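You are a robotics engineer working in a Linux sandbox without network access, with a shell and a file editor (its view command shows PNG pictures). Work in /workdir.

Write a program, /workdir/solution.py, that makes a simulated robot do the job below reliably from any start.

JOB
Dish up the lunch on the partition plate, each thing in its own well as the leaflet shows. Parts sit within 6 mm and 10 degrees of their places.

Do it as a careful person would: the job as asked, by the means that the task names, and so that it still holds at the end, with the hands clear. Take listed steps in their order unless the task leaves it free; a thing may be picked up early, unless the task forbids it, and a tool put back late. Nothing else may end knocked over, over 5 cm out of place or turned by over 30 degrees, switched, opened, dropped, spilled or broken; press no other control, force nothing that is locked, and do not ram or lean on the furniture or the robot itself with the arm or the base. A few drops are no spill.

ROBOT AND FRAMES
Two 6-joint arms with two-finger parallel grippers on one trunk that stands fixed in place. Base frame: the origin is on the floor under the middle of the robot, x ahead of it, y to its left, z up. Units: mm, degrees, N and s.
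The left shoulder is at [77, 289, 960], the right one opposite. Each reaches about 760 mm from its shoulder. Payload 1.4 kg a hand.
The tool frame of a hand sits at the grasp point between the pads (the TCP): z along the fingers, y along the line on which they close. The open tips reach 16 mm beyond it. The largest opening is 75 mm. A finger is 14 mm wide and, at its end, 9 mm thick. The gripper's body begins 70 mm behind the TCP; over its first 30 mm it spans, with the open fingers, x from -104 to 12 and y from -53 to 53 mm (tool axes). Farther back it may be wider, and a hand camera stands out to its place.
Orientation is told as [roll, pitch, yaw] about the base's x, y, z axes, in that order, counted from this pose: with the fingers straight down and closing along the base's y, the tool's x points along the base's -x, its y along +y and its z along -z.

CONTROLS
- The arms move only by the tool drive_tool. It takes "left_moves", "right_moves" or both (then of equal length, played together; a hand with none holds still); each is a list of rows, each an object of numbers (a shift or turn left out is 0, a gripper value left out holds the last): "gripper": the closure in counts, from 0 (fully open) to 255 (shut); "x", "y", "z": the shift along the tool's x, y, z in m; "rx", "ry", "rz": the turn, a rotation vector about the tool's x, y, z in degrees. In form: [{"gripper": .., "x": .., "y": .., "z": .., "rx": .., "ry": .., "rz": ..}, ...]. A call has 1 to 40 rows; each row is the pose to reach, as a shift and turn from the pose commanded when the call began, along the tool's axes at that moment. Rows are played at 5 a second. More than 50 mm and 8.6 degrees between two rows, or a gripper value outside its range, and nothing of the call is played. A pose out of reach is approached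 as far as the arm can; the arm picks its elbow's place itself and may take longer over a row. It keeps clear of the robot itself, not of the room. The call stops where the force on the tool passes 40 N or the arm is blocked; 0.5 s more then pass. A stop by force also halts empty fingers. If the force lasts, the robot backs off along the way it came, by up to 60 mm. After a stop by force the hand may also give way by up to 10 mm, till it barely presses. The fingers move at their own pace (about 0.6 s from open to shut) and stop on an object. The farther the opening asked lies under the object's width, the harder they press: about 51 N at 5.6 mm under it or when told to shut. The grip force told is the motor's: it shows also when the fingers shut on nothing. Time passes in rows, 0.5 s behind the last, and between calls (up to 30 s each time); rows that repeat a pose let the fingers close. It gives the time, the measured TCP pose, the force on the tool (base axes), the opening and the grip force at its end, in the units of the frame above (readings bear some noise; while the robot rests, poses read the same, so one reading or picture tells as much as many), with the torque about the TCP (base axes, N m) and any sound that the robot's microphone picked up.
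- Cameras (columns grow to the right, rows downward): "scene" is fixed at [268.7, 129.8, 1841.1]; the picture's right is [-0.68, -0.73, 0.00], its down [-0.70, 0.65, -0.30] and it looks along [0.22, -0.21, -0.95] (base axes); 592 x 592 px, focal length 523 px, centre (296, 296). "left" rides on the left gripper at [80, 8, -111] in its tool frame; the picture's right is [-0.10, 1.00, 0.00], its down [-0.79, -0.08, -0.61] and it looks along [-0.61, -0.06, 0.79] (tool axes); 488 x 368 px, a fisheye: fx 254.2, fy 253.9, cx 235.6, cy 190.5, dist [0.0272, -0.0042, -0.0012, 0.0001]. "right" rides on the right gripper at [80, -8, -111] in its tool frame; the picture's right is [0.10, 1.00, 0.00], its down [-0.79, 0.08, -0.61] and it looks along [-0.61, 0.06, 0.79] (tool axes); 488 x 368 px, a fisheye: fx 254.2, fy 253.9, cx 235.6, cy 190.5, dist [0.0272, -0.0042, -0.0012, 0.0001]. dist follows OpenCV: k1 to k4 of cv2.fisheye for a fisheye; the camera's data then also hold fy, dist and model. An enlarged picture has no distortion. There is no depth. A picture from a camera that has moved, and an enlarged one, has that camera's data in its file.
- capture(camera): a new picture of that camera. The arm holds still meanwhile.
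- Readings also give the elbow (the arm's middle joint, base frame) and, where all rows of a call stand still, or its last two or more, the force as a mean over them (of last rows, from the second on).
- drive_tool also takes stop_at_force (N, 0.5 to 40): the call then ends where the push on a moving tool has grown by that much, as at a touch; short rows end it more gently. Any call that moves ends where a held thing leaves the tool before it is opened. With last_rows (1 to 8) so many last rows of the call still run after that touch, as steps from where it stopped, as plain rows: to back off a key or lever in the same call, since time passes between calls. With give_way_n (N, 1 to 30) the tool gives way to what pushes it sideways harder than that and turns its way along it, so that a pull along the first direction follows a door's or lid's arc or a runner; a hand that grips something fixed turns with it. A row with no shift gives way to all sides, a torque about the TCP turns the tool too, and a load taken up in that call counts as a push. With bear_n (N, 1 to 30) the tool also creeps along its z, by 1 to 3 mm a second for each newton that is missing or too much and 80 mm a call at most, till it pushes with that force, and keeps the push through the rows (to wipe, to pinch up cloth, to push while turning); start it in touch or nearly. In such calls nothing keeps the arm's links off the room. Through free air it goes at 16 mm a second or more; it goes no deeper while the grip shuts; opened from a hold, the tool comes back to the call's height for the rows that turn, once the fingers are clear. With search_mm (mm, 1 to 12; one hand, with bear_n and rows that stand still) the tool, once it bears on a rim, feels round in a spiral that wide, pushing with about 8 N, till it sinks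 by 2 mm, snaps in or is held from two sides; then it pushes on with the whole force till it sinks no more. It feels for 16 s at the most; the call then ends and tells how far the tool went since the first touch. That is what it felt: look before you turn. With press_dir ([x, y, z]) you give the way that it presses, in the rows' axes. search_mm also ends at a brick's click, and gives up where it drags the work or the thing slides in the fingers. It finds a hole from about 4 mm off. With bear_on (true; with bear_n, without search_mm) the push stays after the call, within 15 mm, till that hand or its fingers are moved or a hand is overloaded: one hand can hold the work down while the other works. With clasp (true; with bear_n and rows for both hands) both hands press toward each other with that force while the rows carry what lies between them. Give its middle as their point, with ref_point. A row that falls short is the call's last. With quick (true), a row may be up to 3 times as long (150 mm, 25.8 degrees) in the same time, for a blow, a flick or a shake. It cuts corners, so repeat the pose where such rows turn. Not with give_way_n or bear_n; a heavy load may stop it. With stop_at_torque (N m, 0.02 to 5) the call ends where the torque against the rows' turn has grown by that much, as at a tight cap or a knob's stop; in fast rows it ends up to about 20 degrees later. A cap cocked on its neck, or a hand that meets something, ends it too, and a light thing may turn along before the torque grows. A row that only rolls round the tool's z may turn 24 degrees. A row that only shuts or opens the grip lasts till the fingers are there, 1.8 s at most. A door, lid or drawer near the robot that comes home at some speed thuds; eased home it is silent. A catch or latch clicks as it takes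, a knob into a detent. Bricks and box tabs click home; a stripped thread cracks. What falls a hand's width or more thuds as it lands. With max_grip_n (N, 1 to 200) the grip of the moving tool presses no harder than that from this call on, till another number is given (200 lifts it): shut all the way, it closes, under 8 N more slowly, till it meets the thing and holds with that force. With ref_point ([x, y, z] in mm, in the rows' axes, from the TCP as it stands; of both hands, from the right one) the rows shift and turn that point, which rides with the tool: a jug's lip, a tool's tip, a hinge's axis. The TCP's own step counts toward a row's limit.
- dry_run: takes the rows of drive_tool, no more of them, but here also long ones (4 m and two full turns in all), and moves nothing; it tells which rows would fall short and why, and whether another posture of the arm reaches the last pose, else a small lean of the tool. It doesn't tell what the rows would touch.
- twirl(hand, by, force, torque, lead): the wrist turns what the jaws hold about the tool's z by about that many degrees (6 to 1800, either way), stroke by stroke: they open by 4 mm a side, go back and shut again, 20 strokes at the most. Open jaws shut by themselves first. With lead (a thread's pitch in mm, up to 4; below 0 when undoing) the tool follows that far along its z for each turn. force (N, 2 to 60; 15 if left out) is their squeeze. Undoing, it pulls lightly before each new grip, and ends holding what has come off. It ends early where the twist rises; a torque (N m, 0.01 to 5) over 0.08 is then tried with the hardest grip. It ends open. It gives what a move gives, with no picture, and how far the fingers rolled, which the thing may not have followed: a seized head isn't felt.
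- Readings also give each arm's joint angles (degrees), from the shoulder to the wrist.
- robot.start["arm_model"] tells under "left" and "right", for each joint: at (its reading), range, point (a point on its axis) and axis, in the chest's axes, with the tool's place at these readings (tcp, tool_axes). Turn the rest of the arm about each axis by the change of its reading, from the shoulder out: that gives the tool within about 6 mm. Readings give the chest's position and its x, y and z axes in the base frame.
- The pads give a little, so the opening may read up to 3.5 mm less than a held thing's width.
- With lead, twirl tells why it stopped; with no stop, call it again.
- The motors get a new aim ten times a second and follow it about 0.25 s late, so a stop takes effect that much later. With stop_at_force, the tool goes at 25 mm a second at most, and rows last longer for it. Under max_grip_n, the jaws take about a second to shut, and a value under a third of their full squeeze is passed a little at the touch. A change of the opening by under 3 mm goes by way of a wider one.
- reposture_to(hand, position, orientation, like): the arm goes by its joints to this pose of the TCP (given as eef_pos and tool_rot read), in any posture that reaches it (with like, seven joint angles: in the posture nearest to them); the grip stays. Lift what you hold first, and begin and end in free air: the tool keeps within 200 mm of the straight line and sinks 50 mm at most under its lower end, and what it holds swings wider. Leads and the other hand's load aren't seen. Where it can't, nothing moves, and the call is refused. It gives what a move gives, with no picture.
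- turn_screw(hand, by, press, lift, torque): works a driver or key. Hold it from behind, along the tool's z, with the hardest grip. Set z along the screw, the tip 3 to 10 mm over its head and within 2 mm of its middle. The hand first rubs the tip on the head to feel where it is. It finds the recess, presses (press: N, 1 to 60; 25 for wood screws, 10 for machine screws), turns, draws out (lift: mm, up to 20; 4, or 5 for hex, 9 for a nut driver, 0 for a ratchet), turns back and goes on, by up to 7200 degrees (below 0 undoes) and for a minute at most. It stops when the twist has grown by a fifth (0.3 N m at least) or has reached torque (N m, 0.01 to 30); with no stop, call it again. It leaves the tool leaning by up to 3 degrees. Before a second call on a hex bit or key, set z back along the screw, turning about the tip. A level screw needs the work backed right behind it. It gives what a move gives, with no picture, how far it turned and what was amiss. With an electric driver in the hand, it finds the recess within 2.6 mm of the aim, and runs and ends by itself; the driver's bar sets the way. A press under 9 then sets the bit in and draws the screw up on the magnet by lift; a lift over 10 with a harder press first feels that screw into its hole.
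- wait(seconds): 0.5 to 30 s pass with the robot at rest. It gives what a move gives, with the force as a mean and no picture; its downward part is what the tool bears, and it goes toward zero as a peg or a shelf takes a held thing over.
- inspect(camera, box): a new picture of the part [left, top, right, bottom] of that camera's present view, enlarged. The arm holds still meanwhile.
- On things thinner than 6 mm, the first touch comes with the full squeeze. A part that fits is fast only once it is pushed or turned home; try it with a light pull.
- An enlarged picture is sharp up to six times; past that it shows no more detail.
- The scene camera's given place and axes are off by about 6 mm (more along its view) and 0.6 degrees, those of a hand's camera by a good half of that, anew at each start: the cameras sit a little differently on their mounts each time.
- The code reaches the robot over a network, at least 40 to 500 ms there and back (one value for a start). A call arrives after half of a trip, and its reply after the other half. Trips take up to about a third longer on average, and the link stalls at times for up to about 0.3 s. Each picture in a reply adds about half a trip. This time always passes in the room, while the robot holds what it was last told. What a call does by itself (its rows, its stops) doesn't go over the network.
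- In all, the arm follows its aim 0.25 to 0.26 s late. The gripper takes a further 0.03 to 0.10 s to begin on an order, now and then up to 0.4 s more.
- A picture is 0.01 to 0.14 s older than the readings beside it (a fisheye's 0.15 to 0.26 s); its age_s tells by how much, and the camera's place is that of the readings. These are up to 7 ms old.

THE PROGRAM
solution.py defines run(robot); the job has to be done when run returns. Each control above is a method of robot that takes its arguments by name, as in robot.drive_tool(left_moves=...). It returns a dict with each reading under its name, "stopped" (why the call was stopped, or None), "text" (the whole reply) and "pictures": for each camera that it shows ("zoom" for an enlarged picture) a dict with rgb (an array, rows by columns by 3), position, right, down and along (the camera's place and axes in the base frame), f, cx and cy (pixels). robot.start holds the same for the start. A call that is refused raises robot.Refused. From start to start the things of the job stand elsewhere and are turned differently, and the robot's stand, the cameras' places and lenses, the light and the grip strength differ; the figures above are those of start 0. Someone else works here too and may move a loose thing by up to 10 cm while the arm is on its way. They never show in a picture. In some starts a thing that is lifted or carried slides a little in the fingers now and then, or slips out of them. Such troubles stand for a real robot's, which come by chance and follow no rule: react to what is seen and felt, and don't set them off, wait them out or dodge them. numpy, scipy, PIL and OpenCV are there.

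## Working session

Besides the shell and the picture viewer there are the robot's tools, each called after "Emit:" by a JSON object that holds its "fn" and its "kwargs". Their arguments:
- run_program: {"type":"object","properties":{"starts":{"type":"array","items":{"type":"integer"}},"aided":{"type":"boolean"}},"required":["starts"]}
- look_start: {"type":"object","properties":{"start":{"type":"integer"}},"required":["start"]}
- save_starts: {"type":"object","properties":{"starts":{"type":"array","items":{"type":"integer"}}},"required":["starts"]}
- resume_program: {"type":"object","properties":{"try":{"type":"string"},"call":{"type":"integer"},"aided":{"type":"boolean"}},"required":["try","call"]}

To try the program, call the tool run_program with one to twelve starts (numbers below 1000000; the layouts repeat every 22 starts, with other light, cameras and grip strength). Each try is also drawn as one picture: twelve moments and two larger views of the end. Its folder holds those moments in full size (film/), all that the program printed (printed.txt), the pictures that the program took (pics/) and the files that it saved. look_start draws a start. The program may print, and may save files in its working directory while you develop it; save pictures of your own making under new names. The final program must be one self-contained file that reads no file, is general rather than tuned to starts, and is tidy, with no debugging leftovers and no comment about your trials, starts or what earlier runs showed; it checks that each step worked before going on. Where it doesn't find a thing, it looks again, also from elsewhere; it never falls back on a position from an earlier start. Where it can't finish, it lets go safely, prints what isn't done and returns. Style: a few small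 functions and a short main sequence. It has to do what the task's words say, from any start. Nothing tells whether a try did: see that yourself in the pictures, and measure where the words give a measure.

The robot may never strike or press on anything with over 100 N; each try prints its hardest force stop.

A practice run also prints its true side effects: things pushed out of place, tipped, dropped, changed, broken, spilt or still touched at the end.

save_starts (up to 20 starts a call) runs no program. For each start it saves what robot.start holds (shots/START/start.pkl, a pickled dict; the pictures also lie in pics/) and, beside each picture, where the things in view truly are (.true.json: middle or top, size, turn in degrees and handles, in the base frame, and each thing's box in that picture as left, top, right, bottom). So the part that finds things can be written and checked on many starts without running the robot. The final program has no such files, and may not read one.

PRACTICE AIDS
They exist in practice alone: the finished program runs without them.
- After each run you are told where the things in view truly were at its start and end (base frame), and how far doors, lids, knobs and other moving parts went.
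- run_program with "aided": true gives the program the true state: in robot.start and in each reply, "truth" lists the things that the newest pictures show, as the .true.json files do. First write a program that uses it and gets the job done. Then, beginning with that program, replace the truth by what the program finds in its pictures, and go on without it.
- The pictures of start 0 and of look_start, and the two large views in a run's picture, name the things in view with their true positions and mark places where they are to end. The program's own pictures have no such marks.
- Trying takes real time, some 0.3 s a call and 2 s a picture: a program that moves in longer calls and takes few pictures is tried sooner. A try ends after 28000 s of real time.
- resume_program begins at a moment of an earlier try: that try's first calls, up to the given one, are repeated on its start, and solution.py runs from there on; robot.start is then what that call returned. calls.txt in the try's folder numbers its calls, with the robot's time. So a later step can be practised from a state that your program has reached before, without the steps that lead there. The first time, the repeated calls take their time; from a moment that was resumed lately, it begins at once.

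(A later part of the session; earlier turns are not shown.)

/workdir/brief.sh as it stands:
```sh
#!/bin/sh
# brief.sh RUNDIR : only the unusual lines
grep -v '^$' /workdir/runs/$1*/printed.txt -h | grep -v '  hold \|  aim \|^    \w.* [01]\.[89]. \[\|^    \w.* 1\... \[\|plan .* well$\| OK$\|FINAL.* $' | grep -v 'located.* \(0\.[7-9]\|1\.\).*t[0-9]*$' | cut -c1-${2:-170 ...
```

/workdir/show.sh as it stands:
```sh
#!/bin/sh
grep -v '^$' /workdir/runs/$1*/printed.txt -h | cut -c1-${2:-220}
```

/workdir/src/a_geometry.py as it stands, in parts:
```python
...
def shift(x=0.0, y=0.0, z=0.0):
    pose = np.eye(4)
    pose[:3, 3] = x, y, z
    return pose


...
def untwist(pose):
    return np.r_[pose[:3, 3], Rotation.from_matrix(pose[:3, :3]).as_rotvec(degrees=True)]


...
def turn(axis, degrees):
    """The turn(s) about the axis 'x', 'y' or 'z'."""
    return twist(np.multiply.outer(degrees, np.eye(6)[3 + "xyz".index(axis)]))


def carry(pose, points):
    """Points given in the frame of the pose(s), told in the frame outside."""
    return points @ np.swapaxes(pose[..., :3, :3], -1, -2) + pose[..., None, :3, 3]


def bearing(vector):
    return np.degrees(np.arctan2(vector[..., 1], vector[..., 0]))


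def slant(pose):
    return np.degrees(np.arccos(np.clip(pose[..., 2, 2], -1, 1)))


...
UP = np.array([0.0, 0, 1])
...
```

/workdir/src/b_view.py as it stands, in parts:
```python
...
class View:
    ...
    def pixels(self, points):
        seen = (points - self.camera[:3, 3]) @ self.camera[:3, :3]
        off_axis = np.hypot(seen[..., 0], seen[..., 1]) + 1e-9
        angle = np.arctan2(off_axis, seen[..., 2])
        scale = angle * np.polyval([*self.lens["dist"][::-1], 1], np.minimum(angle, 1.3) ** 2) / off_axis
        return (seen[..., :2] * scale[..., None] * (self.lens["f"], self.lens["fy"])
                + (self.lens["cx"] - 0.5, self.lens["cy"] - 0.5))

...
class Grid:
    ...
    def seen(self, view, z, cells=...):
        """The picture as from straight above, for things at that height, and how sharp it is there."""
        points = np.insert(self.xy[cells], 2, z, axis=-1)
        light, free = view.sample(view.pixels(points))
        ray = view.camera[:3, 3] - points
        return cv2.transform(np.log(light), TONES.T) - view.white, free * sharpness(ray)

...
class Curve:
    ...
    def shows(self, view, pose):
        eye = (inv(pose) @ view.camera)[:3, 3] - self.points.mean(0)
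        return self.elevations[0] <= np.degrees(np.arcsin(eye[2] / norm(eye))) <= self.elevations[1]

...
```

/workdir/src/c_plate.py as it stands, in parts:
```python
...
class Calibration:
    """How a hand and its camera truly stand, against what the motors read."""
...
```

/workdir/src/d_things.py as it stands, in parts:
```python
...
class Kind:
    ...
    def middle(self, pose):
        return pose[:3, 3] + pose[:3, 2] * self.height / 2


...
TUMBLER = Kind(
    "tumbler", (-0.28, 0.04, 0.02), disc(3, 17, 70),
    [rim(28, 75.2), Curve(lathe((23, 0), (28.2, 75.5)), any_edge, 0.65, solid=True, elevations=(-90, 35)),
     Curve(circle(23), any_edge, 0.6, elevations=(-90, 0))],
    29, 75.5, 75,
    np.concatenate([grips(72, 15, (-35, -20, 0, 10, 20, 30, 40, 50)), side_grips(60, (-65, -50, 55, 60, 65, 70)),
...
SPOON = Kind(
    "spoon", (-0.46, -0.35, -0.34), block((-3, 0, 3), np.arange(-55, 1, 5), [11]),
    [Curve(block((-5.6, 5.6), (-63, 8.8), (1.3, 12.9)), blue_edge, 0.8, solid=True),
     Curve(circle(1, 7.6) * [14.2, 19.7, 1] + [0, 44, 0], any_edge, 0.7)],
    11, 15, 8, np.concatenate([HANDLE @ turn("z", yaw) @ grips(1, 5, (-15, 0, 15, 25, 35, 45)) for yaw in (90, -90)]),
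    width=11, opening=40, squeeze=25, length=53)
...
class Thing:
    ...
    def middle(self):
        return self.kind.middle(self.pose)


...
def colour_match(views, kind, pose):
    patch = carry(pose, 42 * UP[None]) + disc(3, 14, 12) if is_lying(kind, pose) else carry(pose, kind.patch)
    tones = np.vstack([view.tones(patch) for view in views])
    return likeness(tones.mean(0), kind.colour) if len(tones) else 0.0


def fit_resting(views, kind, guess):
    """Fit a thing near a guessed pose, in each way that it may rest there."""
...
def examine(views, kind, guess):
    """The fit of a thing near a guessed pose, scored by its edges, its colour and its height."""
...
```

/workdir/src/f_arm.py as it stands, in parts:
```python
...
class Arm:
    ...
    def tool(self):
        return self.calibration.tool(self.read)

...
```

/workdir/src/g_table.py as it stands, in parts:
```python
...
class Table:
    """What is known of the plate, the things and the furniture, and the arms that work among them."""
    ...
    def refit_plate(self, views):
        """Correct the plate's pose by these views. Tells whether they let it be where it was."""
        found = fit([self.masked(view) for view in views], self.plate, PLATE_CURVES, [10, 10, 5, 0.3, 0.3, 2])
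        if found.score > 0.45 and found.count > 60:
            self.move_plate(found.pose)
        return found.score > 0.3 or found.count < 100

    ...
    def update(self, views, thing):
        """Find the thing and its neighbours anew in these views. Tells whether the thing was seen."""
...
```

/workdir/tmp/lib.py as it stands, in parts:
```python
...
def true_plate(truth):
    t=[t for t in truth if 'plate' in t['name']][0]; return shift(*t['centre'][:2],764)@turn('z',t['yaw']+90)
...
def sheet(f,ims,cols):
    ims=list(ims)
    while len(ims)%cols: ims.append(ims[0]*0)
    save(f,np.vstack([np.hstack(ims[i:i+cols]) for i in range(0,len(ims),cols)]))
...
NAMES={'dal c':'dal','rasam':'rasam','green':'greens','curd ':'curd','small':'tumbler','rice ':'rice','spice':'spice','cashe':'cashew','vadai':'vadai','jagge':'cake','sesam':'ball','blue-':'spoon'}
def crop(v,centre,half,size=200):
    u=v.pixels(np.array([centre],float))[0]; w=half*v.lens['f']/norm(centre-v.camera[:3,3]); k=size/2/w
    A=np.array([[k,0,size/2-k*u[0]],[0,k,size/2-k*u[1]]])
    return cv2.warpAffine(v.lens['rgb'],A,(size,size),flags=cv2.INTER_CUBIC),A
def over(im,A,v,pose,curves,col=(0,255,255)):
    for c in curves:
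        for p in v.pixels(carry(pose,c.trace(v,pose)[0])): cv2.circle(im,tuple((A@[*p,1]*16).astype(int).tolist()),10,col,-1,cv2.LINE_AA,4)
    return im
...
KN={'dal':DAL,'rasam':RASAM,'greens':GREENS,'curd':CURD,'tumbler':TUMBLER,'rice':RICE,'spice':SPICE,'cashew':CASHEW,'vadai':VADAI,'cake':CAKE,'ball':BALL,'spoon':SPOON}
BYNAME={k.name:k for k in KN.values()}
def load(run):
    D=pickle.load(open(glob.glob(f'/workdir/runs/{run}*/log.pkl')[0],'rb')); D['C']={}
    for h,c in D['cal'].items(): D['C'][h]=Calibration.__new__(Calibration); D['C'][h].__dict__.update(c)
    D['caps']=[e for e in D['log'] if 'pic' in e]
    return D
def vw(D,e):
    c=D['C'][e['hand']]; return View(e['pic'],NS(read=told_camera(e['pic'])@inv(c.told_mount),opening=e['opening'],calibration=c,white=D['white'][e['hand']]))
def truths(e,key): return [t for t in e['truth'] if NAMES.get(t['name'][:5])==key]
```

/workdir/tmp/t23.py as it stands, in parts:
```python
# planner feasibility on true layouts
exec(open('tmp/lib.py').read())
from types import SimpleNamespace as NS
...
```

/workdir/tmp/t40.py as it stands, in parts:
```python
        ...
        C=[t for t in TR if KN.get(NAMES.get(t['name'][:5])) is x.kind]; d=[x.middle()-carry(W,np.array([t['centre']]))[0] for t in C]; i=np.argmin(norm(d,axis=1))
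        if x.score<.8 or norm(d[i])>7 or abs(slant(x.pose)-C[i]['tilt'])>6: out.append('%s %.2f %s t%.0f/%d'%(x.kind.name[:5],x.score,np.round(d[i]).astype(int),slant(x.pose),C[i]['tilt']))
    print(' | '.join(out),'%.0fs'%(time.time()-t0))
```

View /workdir/start0/pics/000_scene.png

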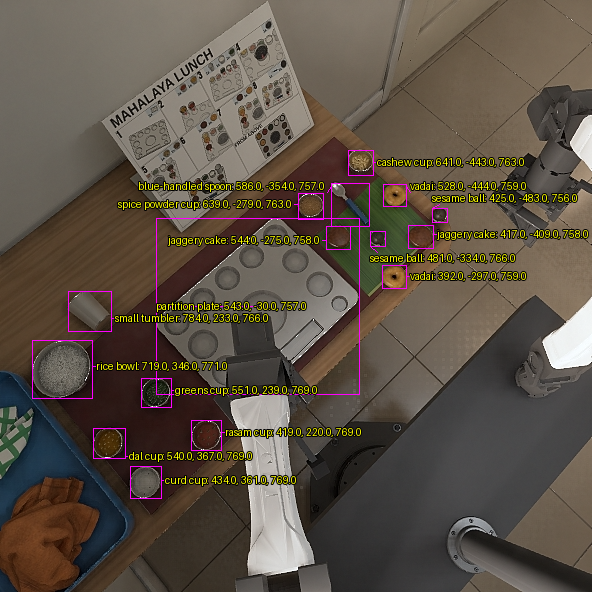

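```bash
cd /workdir; ./show.sh 013_start2 | awk '/^\[248/,/^\[285/' | head -30; cat > tmp/t41.py <<'EOF'
exec(open('tmp/lib.py').read())
run,a,b,key=sys.argv[1],int(sys.argv[2]),int(sys.argv[3]),sys.argv[4]
half=float(sys.argv[5]) if len(sys.argv)>5 else 80
D=load(run+'/../'+run if 0 else run); ims=[]
for e in D['caps']:
    if a<=e['call']<=b:
        v=vw(D,e); T=truths(e,key)
        P=[p for n,p,_ in e['things'] if n==KN[key].name and p is not None]
        if not T and not P: continue
        W=e['plate']@inv(true_plate(e['truth'])) if any('plate' in t['name'] for t in e['truth']) else np.eye(4)
        c=min([carry(W,np.array([t['centre']]))[0] for t in T],key=lambda c:norm(c-v.tool[:3,3])) if T else KN[key].middle(P[0])
        im,A=crop(v,c,half,240)
        for p in P: over(im,A,v,p,KN[key].curves)
        cv2.putText(im,f"{e['call']} {e['stage'].split('/')[-1]}",(3,12),0,0.4,(255,255,0),1)
        print(e['call'],e['stage'],[(t['centre'],t['tilt'],t['yaw']) for t in T],e['opening'])
        ims.append(im)
sheet('tmp/o.png',ims[:24],6)
EOF
sed -i "s#glob.glob(f'/workdir/runs/{run}\*/log.pkl')\[0\]#f'/workdir/runs/{run}/log.pkl'#" tmp/lib.py; sed -i 's#runs/$1\*/#runs/$1/#' show.sh brief.sh; OMP_NUM_THREADS=1 python3 tmp/t41.py 013_start2 245 285 tumbler
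```

```text
[248 550s] located tumbler 0.56 [682.5 189.6 762. ] t83 err [ 5.1 -0.  -2.6] t85
[248 550s]   plan left [679.2 189.9 768.7] [ -0.4 -37.1  -5.1] rest [-21.8  34.7  13.2] -75
[250 560s]   aim [1.1 1.3 0.6]
[259 571s]   hold 52.8 [-1.3 -0.9  9.2] 0.56 [686.7 190.8 785.9] t82 err [10.2  0.1 -2.7] t86
[261 579s]   hold 52.8 [-0.  -0.6  8. ] 0.56 [426.7  29.1 830.5] t86 err [ 2.9 -6.6 -2.7] t90
[264 582s]   hold 52.8 [-0.  -0.6  8. ] 0.56 [425.3  25.2 796. ] t86 err [ 1.6 -7.5 -0.7] t89
[273 600s]   not seen tumbler
[280 622s]   not seen tumbler
[285 638s]   not seen tumbler
245 /locate [([684.0, 177.0, 766.0], 85, 84.0)] 72.7
246 /locate [([684.0, 177.0, 766.0], 85, 84.0)] 72.7
248 /locate [([684.0, 177.0, 766.0], 85, 84.0)] 72.7
250 /pick/aim [([684.0, 177.0, 766.0], 85, 84.0)] 72.7
259 /pick [([683.0, 178.0, 790.0], 86, 85.0)] 52.8
261 /put [([427.0, 28.0, 833.0], 90, 15.0)] 52.8
263 /put [([426.0, 25.0, 797.0], 89, 15.0)] 52.8
264 /put [([426.0, 25.0, 797.0], 89, 15.0)] 52.8
270 /locate [([426.0, 24.0, 779.0], 86, 16.0)] 74.2
272 /locate [([426.0, 24.0, 779.0], 86, 16.0)] 74.2
273 /locate [([426.0, 24.0, 779.0], 86, 16.0)] 74.2
275 /locate [([426.0, 24.0, 779.0], 86, 16.0)] 74.2
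276 /locate [([426.0, 24.0, 779.0], 86, 16.0)] 74.2
278 /locate [([426.0, 24.0, 779.0], 86, 16.0)] 74.2
280 /locate [([426.0, 24.0, 779.0], 86, 16.0)] 74.2
282 /locate [([426.0, 24.0, 779.0], 86, 16.0)] 74.2
284 /locate [([426.0, 24.0, 779.0], 86, 16.0)] 74.2
285 /locate [([426.0, 24.0, 779.0], 86, 16.0)] 74.2
```

View /workdir/tmp/o.png

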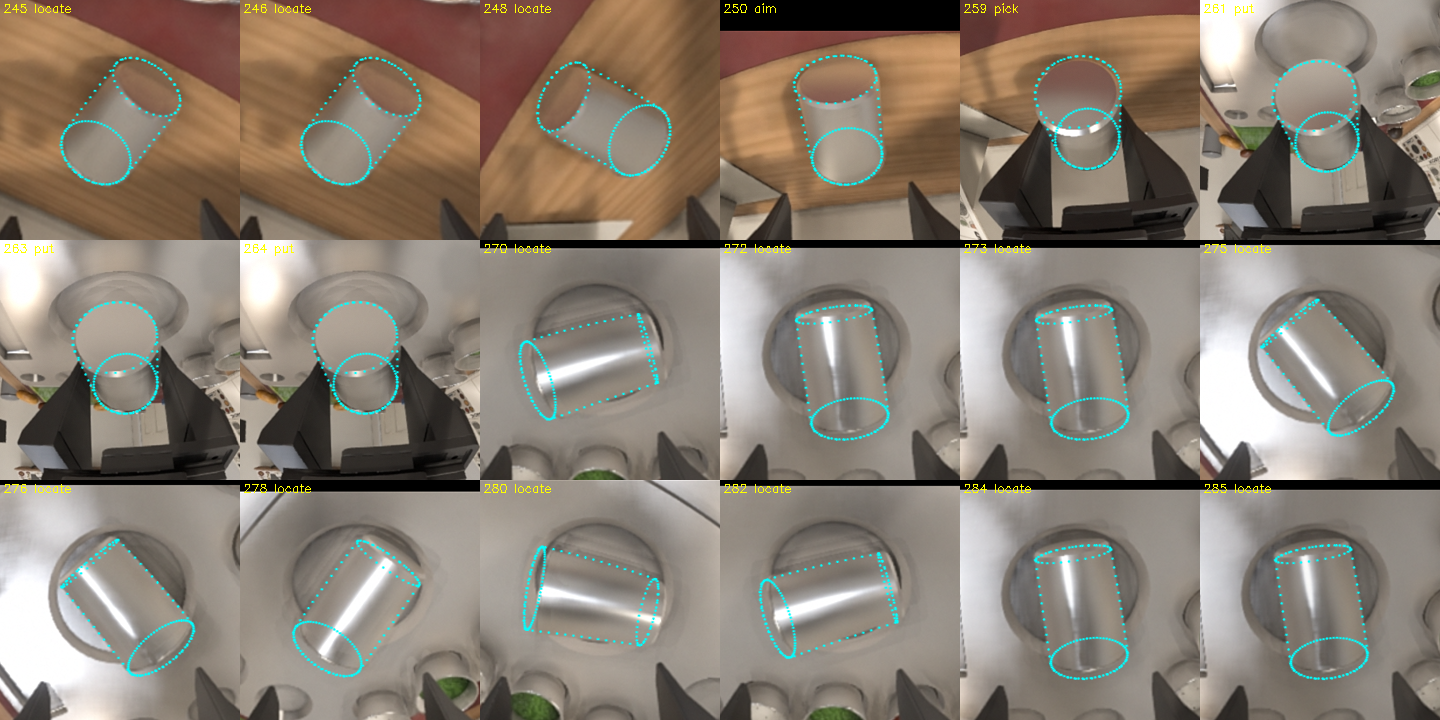

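```bash
cd /workdir; cat >> tmp/lib.py <<'EOF'
def frameW(e): return e['plate']@inv(true_plate(e['truth'])) if any('plate' in t['name'] for t in e['truth']) else None
def lying_truth(t): return shift(*t['centre'])@turn('z',t['yaw']-90)@turn('y',t['tilt'])@shift(z=-37.5)
EOF
cat > tmp/t42.py <<'EOF'
exec(open('tmp/lib.py').read())
D=load('013_start2'); ims=[]; W=None
for e in D['caps']:
    if e['plate'] is not None and frameW(e) is not None: W=frameW(e)
    if e['call'] in (246,248,250,259,270,273,278,282):
        v=vw(D,e); t=truths(e,'tumbler')[0]; print(t); P=W@lying_truth(t)
        im,A=crop(v,TUMBLER.middle(P),62,380)
        ims.append(im.copy()); 
        f=fit_resting([v],TUMBLER,P); print(e['call'],f.score,untwist(inv(P)@f.pose)[:3],colour_match([v],TUMBLER,f.pose))
        over(im,A,v,P,[c for c in TUMBLER.curves if c.shows(v,P)]); ims[-1]=im
sheet('tmp/o.png',ims,4)
EOF
OMP_NUM_THREADS=1 python3 tmp/t42.py
```

```text
{'name': 'small tumbler', 'centre': [684.0, 177.0, 766.0], 'size': [58.0, 57.0, 75.0], 'yaw': 84.0, 'tilt': 85, 'foot_top_z': [733.0, 798.0]}
246 0.7637171752081134 [2.24 2.25 3.91] 0.6385451
{'name': 'small tumbler', 'centre': [684.0, 177.0, 766.0], 'size': [58.0, 57.0, 75.0], 'yaw': 84.0, 'tilt': 85, 'foot_top_z': [733.0, 798.0]}
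248 0.6672000006485822 [ 2.65 -1.15  3.84] 0.6534696
{'name': 'small tumbler', 'centre': [684.0, 177.0, 766.0], 'size': [58.0, 57.0, 75.0], 'yaw': 84.0, 'tilt': 85, 'foot_top_z': [733.0, 798.0]}
250 0.825958043675529 [1.32 2.09 5.07] 0.55719376
{'name': 'small tumbler', 'centre': [683.0, 178.0, 790.0], 'size': [58.0, 57.0, 75.0], 'yaw': 85.0, 'tilt': 86, 'foot_top_z': [759.0, 821.0]}
259 0.7708896451783882 [1.95 1.52 5.91] 0.6779456
{'name': 'small tumbler', 'centre': [426.0, 24.0, 779.0], 'size': [58.0, 57.0, 75.0], 'yaw': 16.0, 'tilt': 86, 'foot_top_z': [748.0, 810.0]}
270 0.4265019236229165 [ 0.67  4.52 -0.58] 0.18428756
{'name': 'small tumbler', 'centre': [426.0, 24.0, 779.0], 'size': [58.0, 57.0, 75.0], 'yaw': 16.0, 'tilt': 86, 'foot_top_z': [748.0, 810.0]}
273 0.6419716704510233 [-0.33  0.77  1.91] 0.3837835
{'name': 'small tumbler', 'centre': [426.0, 24.0, 779.0], 'size': [58.0, 57.0, 75.0], 'yaw': 16.0, 'tilt': 86, 'foot_top_z': [748.0, 810.0]}
278 0.42957598396714325 [ 1.39  2.44 -0.13] 0.13476676
{'name': 'small tumbler', 'centre': [426.0, 24.0, 779.0], 'size': [58.0, 57.0, 75.0], 'yaw': 16.0, 'tilt': 86, 'foot_top_z': [748.0, 810.0]}
282 0.41421151010127955 [2.08 2.5  0.51] 0.16847508
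```

View /workdir/tmp/o.png

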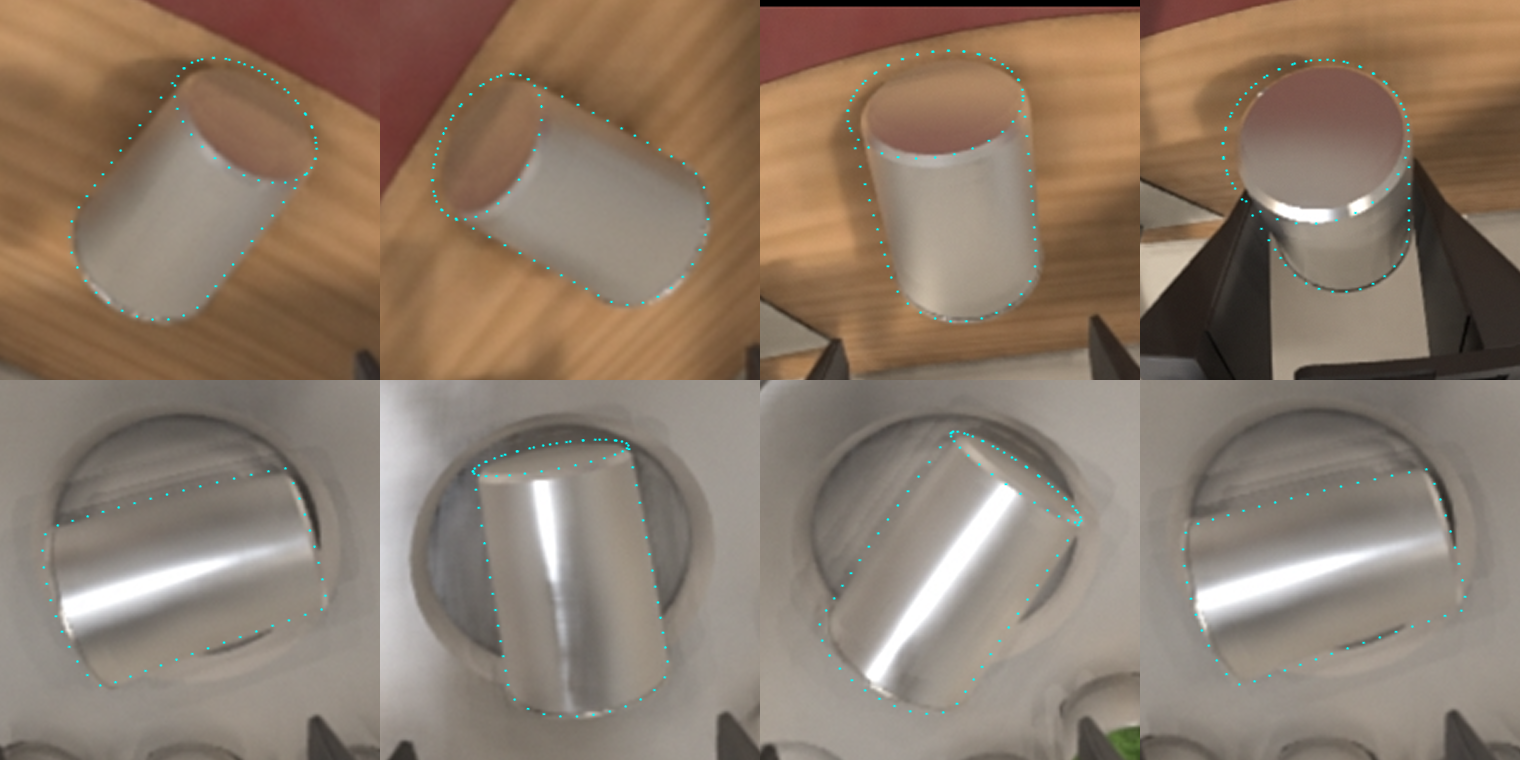

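```bash
cd /workdir; ./show.sh 013_start2 200 | awk '/^\[535/,/^\[7[0-9][0-9].*spice/' | head -70; OMP_NUM_THREADS=1 python3 tmp/t41.py 013_start2 536 640 rice 100 | cut -c1-100
```

```text
[535 1375s]   not seen tumbler
[535 1375s] located tumbler None
[541 1396s] located rice bowl 0.87 [647.  382.8 767. ] t10 err [1.4 1.6 1.8] t9
[541 1396s]   plan left [609.7 343.1 800.5] [  6.9 -32.4 -45.6] well
[543 1399s]   aim [-0.8  3.7 -0.1]
[552 1407s]   hold 3.3 [21.9 47.8 35.5] 0.87 [637.  383.7 780.2] t14 err [2.4 3.6 3. ] t14
rice bowl: stopped in row 14 (left hand): the held thing left the tool; the commanded pose is now the measured one
[567 1448s] located rice bowl 0.88 [626.9 365.7 770.7] t3 err [ 0.6  4.  -0.3] t3
[567 1448s]   plan left [570.7 365.6 800.2] [  9.3   0.3 -90. ] well
[571 1461s]   aim [2.2 0.5 0.7]
[580 1468s]   hold 2.4 [ 2.4 46.5 42.7] 0.88 [617.5 366.9 785.2] t10 err [2.2 4.3 1.2] t10
[584 1478s]   hold 2.4 [ 1.6 47.4 42. ] 0.88 [428.8  24.5 830.4] t3 err [1.9 1.1 1.4] t3
rice bowl: the fingers do not hold it
[600 1519s] located rice bowl 0.86 [641.4 364.9 768.3] t11 err [-0.5  1.3 -0.7] t10
[600 1519s]   plan left [594.3 388.2 804.5] [ -3.3 -34.8  62.5] well
[603 1527s]   aim [ 0.1 -1.7 -0.6]
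[613 1536s]   hold 0.9 [ 20.5 -46.9  38.1] 0.86 [631.5 365.  780.4] t17 err [0.6 1.7 0.4] t17
rice bowl: stopped in row 8 (left hand): the held thing left the tool; the commanded pose is now the measured one
[620 1560s] located rice bowl 0.99 [614.7 369.5 769.7] t0 err [ 0.   1.3 -1.3] t0
[620 1560s]   plan left [558.  359.5 796.4] [ 12.   0. -80.] well
[622 1566s]   aim [1.8 0.2 1.3]
[631 1574s]   hold 1.0 [ 1.2 46.6 42.3] 0.99 [604.2 370.2 785.8] t7 err [2.5 4.2 1.8] t7
[634 1583s]   hold 1.0 [ 0.7 47.5 41.5] 0.99 [430.4  24.3 830.9] t2 err [ 2.2  0.2 -0.1] t2
rice bowl: it is not seen in the fingers
[650 1622s] located rice bowl 0.91 [620.8 364.7 770.3] t0 err [ 1.2  1.8 -0.7] t0
[650 1622s]   plan left [563.2 364.7 797.1] [ 12.   0. -90.] well
[653 1627s]   aim [1.5 0.5 0.8]
[663 1636s]   hold 2.3 [-3.  46.1 40.7] 0.91 [609.6 361.9 785.5] t8 err [2.  3.3 2.5] t7
[667 1645s]   hold 2.3 [-4.5 47.  40.8] 0.91 [430.2  23.7 830.2] t3 err [1.  0.1 0.2] t3
rice bowl: it is not seen in the fingers
[682 1685s] located rice bowl 0.96 [626.  359.1 770.2] t0 err [ 1.   2.2 -0.8] t0
[682 1685s]   plan left [568.4 359.1 797. ] [ 12.   0. -90.] well
[685 1690s]   aim [1.7 0.6 0.8]
[694 1699s]   hold 0.6 [-1.2 46.4 41.7] 0.96 [613.4 358.7 783.8] t7 err [2.4 3.1 0.8] t7
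[698 1709s]   hold 0.6 [-1.7 47.6 41.3] 0.96 [430.9  24.  831.5] t3 err [1.5 0.4 0.5] t3
rice bowl: it is not seen in the fingers
[714 1749s] located rice bowl 0.81 [636.5 354.7 768.6] t12 err [ 1.3  1.6 -1.4] t12
[714 1749s]   plan left [590.1 378.1 805.8] [ -2.2 -34.2  61.9] well
[717 1757s]   aim [-0.3 -1.1 -0.2]
[725 1764s]   hold 1.0 [ 24.8 -46.9  34.2] 0.81 [624.  351.4 782.2] t18 err [1.8 0.5 0.2] t18
[729 1774s]   hold 1.0 [ 26.7 -51.1  36.8] 0.81 [432.4  19.3 827.3] t6 err [ 3.9 -1.3 -0.7] t6
rice bowl: it is not seen in the fingers
[744 1814s] located rice bowl 0.88 [641.7 342.7 767.4] t11 err [ 1.3  3.  -1.6] t10
[744 1814s]   plan left [592.3 359.1 805. ] [   2.1   21.5 -108.8] well
[747 1823s]   aim [ 2.2 -0.5  1.9]
rice bowl: it is not seen in the fingers
[765 1856s] located rice bowl 0.88 [632.5 334.6 768.4] t13 err [ 0.7  1.6 -1.6] t13
[765 1856s]   plan left [584.6 351.  808. ] [  -0.2   20.7 -109.7] well
[768 1865s]   aim [ 2.3 -1.   2.4]
[777 1872s]   hold 1.2 [-24.5  38.   40.1] 0.88 [618.  327.9 783.8] t18 err [-1.   7.1  6.8] t24
rice bowl: stopped in row 14 (left hand): the held thing left the tool; the commanded pose is now the measured one
[785 1902s] located spice powder cup 1.01 [ 524.6 -288.5  760.4] t0 err [ 1.2  0.4 -2.6] t0
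538 /locate [([655.0, 371.0, 768.0], 9, -109.0)] 74.2
539 /locate [([655.0, 371.0, 768.0], 9, -109.0)] 74.2
541 /locate [([655.0, 371.0, 768.0], 9, -109.0)] 74.2
543 /pick/aim [([655.0, 371.0, 768.0], 9, -109.0)] 74.2
552 /pick [([644.0, 370.0, 780.0], 14, -107.0)] 3.3
555 /recover [([635.0, 351.0, 771.0], 3, -103.0)] 74.9
557 /locate [([635.0, 351.0, 771.0], 3, -103.0)] 74.9
558 /locate [([635.0, 351.0, 771.0], 3, -103.0)] 74.9
560 /locate [([635.0, 351.0, 771.0], 3, -103.0)] 74.9
562 /locate [([635.0, 351.0, 771.0], 3, -103.0)] 74.9
564 /locate [([635.0, 351.0, 771.0], 3, -103.0)] 74.9
566 /locate [([635.0, 351.0, 771.0], 3, -103.0)] 74.9
567 /locate [([635.0, 351.0, 771.0], 3, -103.0)] 74.9
570 /pick/aim [([635.0, 351.0, 771.0], 3, -103.0)] 74.9
571 /pick/aim [([635.0, 351.0, 771.0], 3, -103.0)] 74.9
579 /pick [([624.0, 352.0, 784.0], 10, -100.0)] 2.4
580 /pick [([624.0, 352.0, 784.0], 10, -100.0)] 2.4
583 /put [([430.0, 16.0, 829.0], 3, -109.0)] 2.4
584 /put [([430.0, 16.0, 829.0], 3, -109.0)] 2.4
586 /put [([435.0, 23.0, 827.0], 26, -107.0)] 5.8
587 /put [([435.0, 23.0, 827.0], 26, -107.0)] 5.8
595 /recover [([650.0, 352.0, 769.0], 10, -97.0)] 75.2
597 /locate [([650.0, 352.0, 769.0], 10, -97.0)] 75.2
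598 /locate [([650.0, 352.0, 769.0], 10, -97.0)] 75.2
600 /locate [([650.0, 352.0, 769.0], 10, -97.0)] 75.2
602 /pick/aim [([650.0, 352.0, 769.0], 10, -97.0)] 75.2
603 /pick/aim [([650.0, 352.0, 769.0], 10, -97.0)] 75.2
612 /pick [([639.0, 352.0, 780.0], 17, -96.0)] 0.9
613 /pick [([639.0, 352.0, 780.0], 17, -96.0)] 0.9
616 /recover [([623.0, 357.0, 771.0], 0, -80.0)] 74.5
618 /locate [([623.0, 357.0, 771.0], 0, -80.0)] 74.5
620 /locate [([623.0, 357.0, 771.0], 0, -80.0)] 74.5
622 /pick/aim [([623.0, 357.0, 771.0], 0, -80.0)] 74.5
630 /pick [([610.0, 355.0, 784.0], 7, -81.0)] 1.0
631 /pick [([610.0, 355.0, 784.0], 7, -81.0)] 1.0
633 /put [([431.0, 16.0, 831.0], 2, -99.0)] 1.0
634 /put [([431.0, 16.0, 831.0], 2, -99.0)] 1.0
636 /put [([432.0, 27.0, 825.0], 26, -100.0)] 5.3
637 /put [([432.0, 27.0, 825.0], 26, -100.0)] 5.3
```

```bash
cd /workdir; for s in 013_start8 013_start10 013_start1 012_start8 011_start8 010_start0; do echo == $s; ./show.sh $s 170 | awk '/located rice/,/located spice/' | head -9; done; ./brief.sh 013_start8 | head -70
```

```text
== 013_start8
[250 558s] located rice bowl 1.05 [563.  381.  770.6] t0 err [0.6 1.2 2.1] t0
[250 558s]   plan left [513.2 352.2 797.4] [ 12.   0. -60.] well
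[253 562s]   aim [-0.  -0.5  0.4]
[263 571s]   hold 0.8 [-3.3 46.1 41.9] 1.05 [551.7 370.4 786.4] t8 err [0.4 1.5 3.8] t7
[266 580s]   hold 0.8 [-3.4 46.2 42.2] 1.05 [375.   15.3 819.8] t2 err [-0.8 -1.   3. ] t1
[269 583s]   hold 0.9 [-3.5 46.2 42.5] 1.05 [380.3  14.  792. ] t1 err [-1.   0.1  1.2] t0
[277 600s] located rice bowl 0.63 [380.   17.8 776. ] t0 err [0.1 0.4 1.1] t0 off [-0.4  1.4  1.1] OK
[282 618s] located spice powder cup 1.05 [ 486.3 -235.   760.3] t0 err [-0.  -0.8 -3.7] t0
== 013_start10
[280 762s] located rice bowl 0.93 [682.  448.4 770.1] t0 err [-0.8  3.2 -0.9] t0
[280 762s]   plan left [656.4 396.4 797. ] [ 15.5 -39.  -29.9] well
[283 766s]   aim [-1.3  0.8  0.3]
[292 776s]   hold 2.6 [26.1 46.1 32.4] 0.93 [665.  439.4 780.9] t6 err [-2.9  1.4  1.9] t6
[296 787s]   hold 2.6 [25.5 46.9 34.3] 0.93 [474.5  75.6 817.4] t3 err [-0.4  0.8  2.4] t3
[299 790s]   hold 2.6 [25.5 47.6 35.6] 0.93 [483.3  73.1 790.2] t0 err [ 0.9  0.6 -0. ] t0
[308 810s] located rice bowl 0.73 [481.   74.8 776.4] t0 err [-0.4  0.9  0.6] t0 off [-1.9 -0.1  0.6] OK
[313 831s] located spice powder cup 0.91 [ 642.1 -364.7  759.8] t18 err [-1.1  1.8 -2.6] t18
== 013_start1
[226 530s] located rice bowl 0.89 [596.1 373.2 767.9] t11 err [-3.5  2.3 -0.7] t11
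[226 530s]   plan left [547.7 355.4 805.8] [ -1.3   8.  108.5] well
[230 541s]   aim [0.  0.9 0.3]
[239 548s]   hold 2.1 [ -3.3 -47.1  44.4] 0.89 [588.7 369.9 782.8] t17 err [-2.9  1.7  1.2] t17
[241 556s]   hold 2.1 [ -3.4 -47.   44.6] 0.89 [392.1  56.4 820.5] t2 err [-1.8 -1.1 -0.1] t2
[244 558s]   hold 2.1 [ -3.4 -47.   44.8] 0.89 [397.8  51.2 792.4] t0 err [0.2 0.6 0.3] t0
[252 574s] located rice bowl 0.60 [397.4  50.1 776.1] t0 err [-0.6 -0.1  0.5] t0 off [0.6 0.6 0.5] OK
[257 592s] located spice powder cup 1.05 [ 475.5 -190.5  761.8] t0 err [ 3.3  1.1 -2.3] t0
== 012_start8
[1074 1904s] located rice bowl [562.2 380.9 771.3] tilt 0 err [1.3 0.8 3.9] true tilt 0 off 
[1074 1904s]   plan left [512.3 352.1 798.1] [ 12.   0. -60.] well
[1085 1915s]   hold 0.7 [-3.5 46.3 42.4] [551.1 371.4 786. ] tilt 7 err [2.3 0.2 5.6] true tilt 7
      !! 1086 /put ['stopped in row 16 (left hand): the held thing left the tool; the commanded pose is now the measured one']
rice bowl: stopped in row 16 (left hand): the held thing left the tool; the commanded pose is now the measured one
[1099 1949s] located rice bowl [505.9 309.3 771.9] tilt 0 err [2.5 3.  3.9] true tilt 0 off 
[1099 1949s]   plan left [448.4 309.3 798.7] [ 12.  -0. -90.] well
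[1112 1967s]   hold 2.5 [ 0.7 46.9 41.5] [489.3 309.5 787.8] tilt 7 err [2.8 1.  4.8] true tilt 7
[1115 1975s]   hold 2.5 [ 0.5 47.1 42.3] [375.3  13.9 819. ] tilt 2 err [-0.  -0.2  3.1] true tilt 2
== 011_start8
== 010_start0
[69 143s] sweep
[74 187s] plate [392.7  17.  764.    0.    0.   -0.3] [('left', 13, array([-0.5, -0.7, -0.3, -1.4,  1. , -1.4])), ('right', 13, array([ 0.2, -0.9, -0. , -0.8, -1.7, -2.4]
    rasam cup 0.77 [242.2 277.6 768.8] t0 err [ 0.1  0.7 -0.2] t0
rasam cup: stopped in row 1 (left hand): the held thing left the tool; the commanded pose is now the measured one
[128 296s] located rasam cup 1.00 [408.8 183.2 781.8] t0 err [ 0.3  0.3 -0.2] t0 off [-85.   93.3   9.7] NOT
sesame ball: stopped in row 33 (right hand): the held thing left the tool; the commanded pose is now the measured one
[515 1130s] located sesame ball 0.68 [ 377.5 -224.2  770.5] t0 err [ 2.3 -1.5  4.5] t72
[541 1187s] located sesame ball 0.76 [283.4 157.1 775.5] t24 err [ 0.5  2.3 -2.4] t28 off [1.5 2.2 1.6] NOT
[606 1322s] inspected ['vadai', 'jaggery cake']
[611 1336s] located vadai 0.72 [415.6 155.5 785.9] t0 err [-2.4  0.4  4.2] t0 off [-1.8  4.   3.1] NOT
[634 1369s] located vadai 0.83 [413. 153. 783.] t20 err [-2.   1.6  1.6] t0 off [-4.4  1.2  0.5] NOT
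[655 1404s] located vadai 0.82 [412.9 153.4 784.3] t20 err [-1.8  1.1  2.9] t0 off [-4.2  1.7  1.8] NOT
[677 1439s] located vadai 0.68 [422.4 150.2 783.5] t5 err [-0.1  0.3  1.7] t0 off [ 5.5 -1.1  0.6] NOT
[699 1471s] located vadai 0.69 [413.3 153.9 785.5] t18 err [-3.8  1.8  4. ] t0 off [-4.2  2.4  2.9] NOT
[722 1511s] located vadai 0.75 [413.3 154.4 782.3] t19 err [-0.9  1.1  1.3] t0 off [-3.3  2.7  0.2] NOT
[748 1557s] located vadai 0.82 [413.4 154.5 782.2] t0 err [1.  0.1 0.9] t0 off [-3.4  2.7 -0.2] NOT
[772 1591s] located vadai 0.73 [412.4 151.4 784.8] t0 err [-1.3  1.1  3.5] t0 off [-4.7 -0.3  2.4] NOT
[796 1624s] located vadai 0.75 [412.8 153.4 782.7] t18 err [-1.7  1.   1.4] t0 off [-4.2  1.6  0.3] NOT
[819 1659s] located jaggery cake 0.83 [347.7 155.5 782.3] t0 err [-1.1  0.1  5.1] t0 off [5.4 4.7 5.1] NOT
[842 1700s] located jaggery cake 0.81 [341.  154.  781.8] t12 err [0.8 0.6 4.6] t0 off [-1.6  3.3  4.6] NOT
Not done: the vadai is not seen in its well.
[866 1738s] end, real 1525s cpu 164s
FINAL vadai [-7.4  2.6 -1.1] tilt 0  BAD
```

```bash
cd /workdir; cat > tmp/mkset.py <<'EOF'
# groups of views taken for one look, with the truth: tmp/set.pkl
exec(open('tmp/lib.py').read())
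out=[]
for run in sys.argv[1:]:
    D=load(run); groups=[]; cur=[]; L=D['log']; W=None
    for i,e in enumerate(L):
        if 'pic' not in e: continue
        if i+1<len(L) and 'pic' in L[i+1]: continue
        if e['stage'].endswith('/locate') and e['truth']:
            if cur and (e['call']-cur[-1]['call']>3 or e['hand']!=cur[-1]['hand'] or len(cur)==2): groups.append(cur); cur=[]
            cur.append(e)
        elif cur: groups.append(cur); cur=[]
    n=0; seen={}
    for g in groups:
        if len(g)<2 or frameW(g[-1]) is None: continue
        V=[vw(D,e) for e in g]; W=frameW(g[-1]); plate=g[-1]['plate']
        for t in g[-1]['truth']:
            key=NAMES.get(t['name'][:5])
            if not key: continue
            c=carry(W,np.array([t['centre']]))[0]
            if max(norm(v.pixels(c[None])[0]-[240,110]) for v in V)>75: continue
            if not any(norm(np.array(u['centre'])-t['centre'])<1.5 for u in truths(g[0],key)): continue
            above=[u for u in truths(g[-1],key) if norm(np.array(u['centre'][:2])-t['centre'][:2])<20 and u['centre'][2]>t['centre'][2]+5]
            if above: continue
            ident=(key,tuple(t['centre'])); seen[ident]=seen.get(ident,0)+1
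            if seen[ident]>3: continue
            loc=carry(inv(plate),c[None])[0]; on=abs(loc[0])<135 and abs(loc[1])<180
            below=[u for u in truths(g[-1],key) if norm(np.array(u['centre'][:2])-t['centre'][:2])<20 and u['centre'][2]<t['centre'][2]-5]
            ctx='stack' if below else ('well' if t['centre'][2]-KN[key].height/2<757 else 'plate') if on else 'mat'
            if key=='tumbler' and t['tilt']>45: ctx='lying-'+('plate' if on else 'mat')
            out.append(dict(run=run,call=g[-1]['call'],key=key,ctx=ctx,t=t,W=W,plate=plate,tplate=true_plate(g[-1]['truth']),things=g[-1]['things'],
                views=[dict(pic=e['pic'],hand=e['hand'],opening=e['opening']) for e in g],C=D['cal'],white=D['white'])); n+=1
    print(run,n)
pickle.dump(out,open('tmp/set.pkl','wb'))
from collections import Counter
print(sorted(Counter((o['key'],o['ctx']) for o in out).items()))
EOF
cat >> tmp/lib.py <<'EOF'
def setviews(o):
    D=dict(white=o['white'],C={})
    for h,c in o['C'].items(): D['C'][h]=Calibration.__new__(Calibration); D['C'][h].__dict__.update(c)
    return [vw(D,e) for e in o['views']]
EOF
OMP_NUM_THREADS=1 python3 tmp/mkset.py 013_start1 013_start2 013_start8 013_start10; ls -la tmp/set.pkl
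```

```text
013_start1 46
013_start2 81
013_start8 50
013_start10 39
[(('ball', 'mat'), 12), (('ball', 'plate'), 3), (('ball', 'well'), 18), (('cake', 'mat'), 10), (('cake', 'stack'), 14), (('cake', 'well'), 9), (('cashew', 'mat'), 5), (('cashew', 'well'), 9), (('curd', 'mat'), 5), (('curd', 'well'), 9), (('dal', 'mat'), 5), (('dal', 'well'), 10), (('greens', 'mat'), 4), (('greens', 'well'), 5), (('rasam', 'mat'), 4), (('rasam', 'plate'), 1), (('rasam', 'well'), 7), (('rice', 'mat'), 19), (('rice', 'well'), 4), (('spice', 'mat'), 5), (('spice', 'well'), 4), (('spoon', 'mat'), 6), (('spoon', 'well'), 4), (('tumbler', 'lying-mat'), 5), (('tumbler', 'lying-plate'), 3), (('tumbler', 'mat'), 2), (('tumbler', 'well'), 2), (('vadai', 'mat'), 10), (('vadai', 'plate'), 3), (('vadai', 'stack'), 15), (('vadai', 'well'), 4)]
-rw-r--r-- 1 agent agent 211848620 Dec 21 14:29 tmp/set.pkl
```

```bash
cd /workdir; cat > tmp/bench.py <<'EOF'
exec(open('tmp/lib.py').read())
import os
if os.environ.get('PATCH'): exec(open(os.environ['PATCH']).read())
keys=sys.argv[1].split(',') if len(sys.argv)>1 and sys.argv[1]!='all' else list(KN)
verbose=len(sys.argv)>2
SET=[o for o in pickle.load(open('tmp/set.pkl','rb')) if o['key'] in keys]
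rng=np.random.default_rng(1); R={}; ims=[]
for o in SET:
    kind,t,W=KN[o['key']],o['t'],o['W']; V=setviews(o); c=carry(W,np.array([t['centre']]))[0]
    on=o['ctx'] in('well','stack','plate','lying-plate')
    plate=o['plate']
    if on:  # as update() does
        T=Table.__new__(Table); T.plate=plate; T.things=[Thing(BYNAME[n],None,pose=p) for n,p,_ in o['things']]
        T.refit_plate(V); plate=T.plate; c=carry(plate@inv(o['tplate']),np.array([t['centre']]))[0]
    if o['ctx'].startswith('lying'): g=W@lying_truth(t)
    elif kind is SPOON: g=shift(*c)@turn('z',t['yaw']+90+bearing(W[:3,0]))@shift(z=-7.5)
    else: g=shift(*c-UP*kind.height/2)
    g=shift(*rng.normal(size=2)*2.5)@g
    if kind is SPOON: g=min([p for n,p,_ in o['things'] if n=='spoon'],key=lambda p:0)
    if 'bench_examine' in globals(): f=bench_examine(V,kind,g,o,plate)
    else: f=examine(V,kind,g)
    e=kind.middle(f.pose)-c; ts=slant(f.pose)
    cm=colour_match(V,kind,f.pose)
    R.setdefault((o['key'],o['ctx']),[]).append([f.score,cm,norm(e[:2]),e[2],abs(ts-t['tilt'])])
    if verbose and (sys.argv[2]=='all' or o['ctx'] in sys.argv[2].split(',')):
        print(len(ims)//2,o['run'],o['call'],o['ctx'],'%.2f col %.2f'%(f.score,cm),e,'t%.0f/%d'%(ts,t['tilt']))
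        for v in V:
            im,A=crop(v,c,kind.radius*1.5+8+kind.length+(15 if kind is TUMBLER else 0),190); over(im,A,v,f.pose,[k for k in kind.curves if k.shows(v,f.pose)]) if not os.environ.get('RAW') else 0
            cv2.putText(im,str(len(ims)//2),(3,12),0,0.4,(255,255,0),1); ims.append(im)
for k,r in sorted(R.items()):
    r=np.array(r); print('%-8s %-12s n%2d score min %.2f med %.2f | col min %.2f | xy med %.1f max %.1f | z med %.1f max %.1f | tilt max %.0f'%(*k,len(r),r[:,0].min(),np.median(r[:,0]),r[:,1].min(),np.median(r[:,2]),r[:,2].max(),np.median(r[:,3]),abs(r[:,3]).max(),r[:,4].max()))
if ims: sheet('tmp/o.png',ims[:40],8)
EOF
OMP_NUM_THREADS=1 python3 tmp/bench.py all; OMP_NUM_THREADS=1 python3 tmp/bench.py vadai stack,well | head -20
```

```text
ball     mat          n12 score min 0.53 med 0.93 | col min 0.76 | xy med 2.1 max 6.6 | z med 0.5 max 1.3 | tilt max 51
ball     plate        n 3 score min 0.59 med 0.62 | col min 0.80 | xy med 1.4 max 2.1 | z med -0.4 max 2.0 | tilt max 22
ball     well         n18 score min 0.41 med 0.61 | col min 0.66 | xy med 1.4 max 5.2 | z med -0.7 max 5.5 | tilt max 73
cake     mat          n10 score min 0.77 med 0.98 | col min 0.91 | xy med 2.6 max 6.1 | z med 1.8 max 4.0 | tilt max 0
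cake     stack        n14 score min 0.63 med 0.84 | col min 0.90 | xy med 2.4 max 6.7 | z med 1.9 max 6.4 | tilt max 16
cake     well         n 9 score min 0.77 med 0.84 | col min 0.66 | xy med 2.5 max 6.8 | z med 2.0 max 6.3 | tilt max 9
cashew   mat          n 5 score min 0.94 med 1.04 | col min 0.97 | xy med 2.0 max 3.5 | z med -1.6 max 3.7 | tilt max 1
cashew   well         n 9 score min 0.76 med 0.86 | col min 0.91 | xy med 1.0 max 2.4 | z med 0.0 max 0.6 | tilt max 0
curd     mat          n 5 score min 0.89 med 0.94 | col min 0.77 | xy med 3.7 max 4.0 | z med -0.0 max 0.6 | tilt max 0
curd     well         n 9 score min 0.49 med 0.63 | col min 0.75 | xy med 1.4 max 2.7 | z med -1.4 max 2.7 | tilt max 0
dal      mat          n 5 score min 0.80 med 0.92 | col min 0.55 | xy med 2.1 max 4.1 | z med -0.0 max 0.9 | tilt max 0
dal      well         n10 score min 0.86 med 0.93 | col min 0.75 | xy med 0.6 max 1.7 | z med 0.1 max 1.0 | tilt max 0
greens   mat          n 4 score min 1.05 med 1.05 | col min 0.96 | xy med 1.7 max 2.1 | z med 0.2 max 0.6 | tilt max 0
greens   well         n 5 score min 0.79 med 0.94 | col min 0.68 | xy med 0.7 max 1.2 | z med 0.5 max 0.7 | tilt max 0
rasam    mat          n 4 score min 0.86 med 0.97 | col min 0.66 | xy med 1.8 max 2.1 | z med 0.3 max 1.2 | tilt max 0
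rasam    plate        n 1 score min 1.01 med 1.01 | col min 0.98 | xy med 0.5 max 0.5 | z med 0.7 max 0.7 | tilt max 0
rasam    well         n 7 score min 0.84 med 0.95 | col min 0.71 | xy med 0.6 max 1.4 | z med 0.7 max 1.0 | tilt max 0
rice     mat          n19 score min 0.26 med 0.87 | col min 0.69 | xy med 3.0 max 12.4 | z med -1.0 max 10.6 | tilt max 19
rice     well         n 4 score min 0.60 med 0.68 | col min 0.80 | xy med 0.5 max 1.0 | z med 0.6 max 1.0 | tilt max 0
spice    mat          n 5 score min 0.88 med 1.01 | col min 0.90 | xy med 1.3 max 3.4 | z med -2.2 max 3.5 | tilt max 1
spice    well         n 4 score min 0.90 med 0.96 | col min 0.92 | xy med 1.2 max 1.9 | z med -0.5 max 0.7 | tilt max 0
spoon    mat          n 6 score min 1.11 med 1.16 | col min 0.85 | xy med 2.3 max 3.8 | z med 0.3 max 3.0 | tilt max 1
spoon    well         n 4 score min 0.75 med 0.80 | col min 0.89 | xy med 1.2 max 1.5 | z med 0.5 max 1.6 | tilt max 1
tumbler  lying-mat    n 5 score min 0.55 med 0.64 | col min 0.55 | xy med 3.7 max 4.9 | z med -1.9 max 3.0 | tilt max 2
tumbler  lying-plate  n 3 score min 0.17 med 0.23 | col min 0.17 | xy med 1.7 max 2.7 | z med -2.6 max 2.7 | tilt max 1
tumbler  mat          n 2 score min 0.84 med 0.86 | col min 0.69 | xy med 2.4 max 3.0 | z med -0.5 max 1.0 | tilt max 0
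tumbler  well         n 2 score min 0.67 med 0.68 | col min 0.56 | xy med 1.2 max 1.3 | z med -0.4 max 0.8 | tilt max 0
vadai    mat          n10 score min 0.95 med 1.03 | col min 0.97 | xy med 2.5 max 5.0 | z med -0.6 max 2.7 | tilt max 1
vadai    plate        n 3 score min 0.95 med 0.98 | col min 0.90 | xy med 2.3 max 2.6 | z med -1.6 max 2.1 | tilt max 0
vadai    stack        n15 score min 0.70 med 0.75 | col min 0.87 | xy med 1.6 max 4.3 | z med 1.5 max 4.0 | tilt max 20
vadai    well         n 4 score min 0.97 med 0.99 | col min 0.94 | xy med 2.3 max 2.6 | z med -2.0 max 2.5 | tilt max 0
0 013_start1 334 well 1.00 col 0.97 [ 1.6   1.9  -2.38] t0/0
1 013_start1 455 stack 0.81 col 0.97 [ 2.26  2.16 -3.12] t0/0
2 013_start2 865 well 1.03 col 0.94 [ 2.41 -0.36 -2.45] t0/0
3 013_start2 972 stack 0.75 col 0.87 [-0.76  0.73  0.53] t0/0
4 013_start8 363 well 0.97 col 0.96 [ 0.64 -0.42 -0.53] t0/0
5 013_start8 424 stack 0.70 col 0.94 [-0.89 -0.49  2.72] t0/0
6 013_start8 611 stack 0.73 col 0.95 [-2.06  0.33  3.07] t0/0
7 013_start8 634 stack 0.83 col 0.94 [-2.01  1.63  1.53] t20/0
8 013_start8 655 stack 0.82 col 0.94 [-1.85  1.05  2.86] t20/0
9 013_start8 677 stack 0.86 col 0.94 [ 0.95 -0.41 -0.87] t0/0
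10 013_start8 699 stack 0.70 col 0.90 [-3.84  1.83  4.11] t18/0
11 013_start8 722 stack 0.75 col 0.95 [-0.99  1.1   1.31] t19/0
12 013_start8 748 stack 0.82 col 0.97 [0.91 0.13 0.78] t0/0
13 013_start8 772 stack 0.74 col 0.95 [-1.23  0.81  2.79] t0/0
14 013_start8 796 stack 0.76 col 0.93 [-1.83  0.97  1.56] t18/0
15 013_start8 819 stack 0.72 col 0.91 [-0.69  0.75  2.17] t0/0
16 013_start10 413 well 0.98 col 0.96 [ 2.2  -0.01 -1.54] t0/0
17 013_start10 477 stack 0.75 col 0.96 [-1.47 -0.06  1.41] t9/0
18 013_start10 502 stack 0.68 col 0.96 [0.15 0.26 1.94] t6/0
vadai    mat          n10 score min 0.95 med 1.02 | col min 0.97 | xy med 2.4 max 5.0 | z med -0.4 max 2.6 | tilt max 1
```

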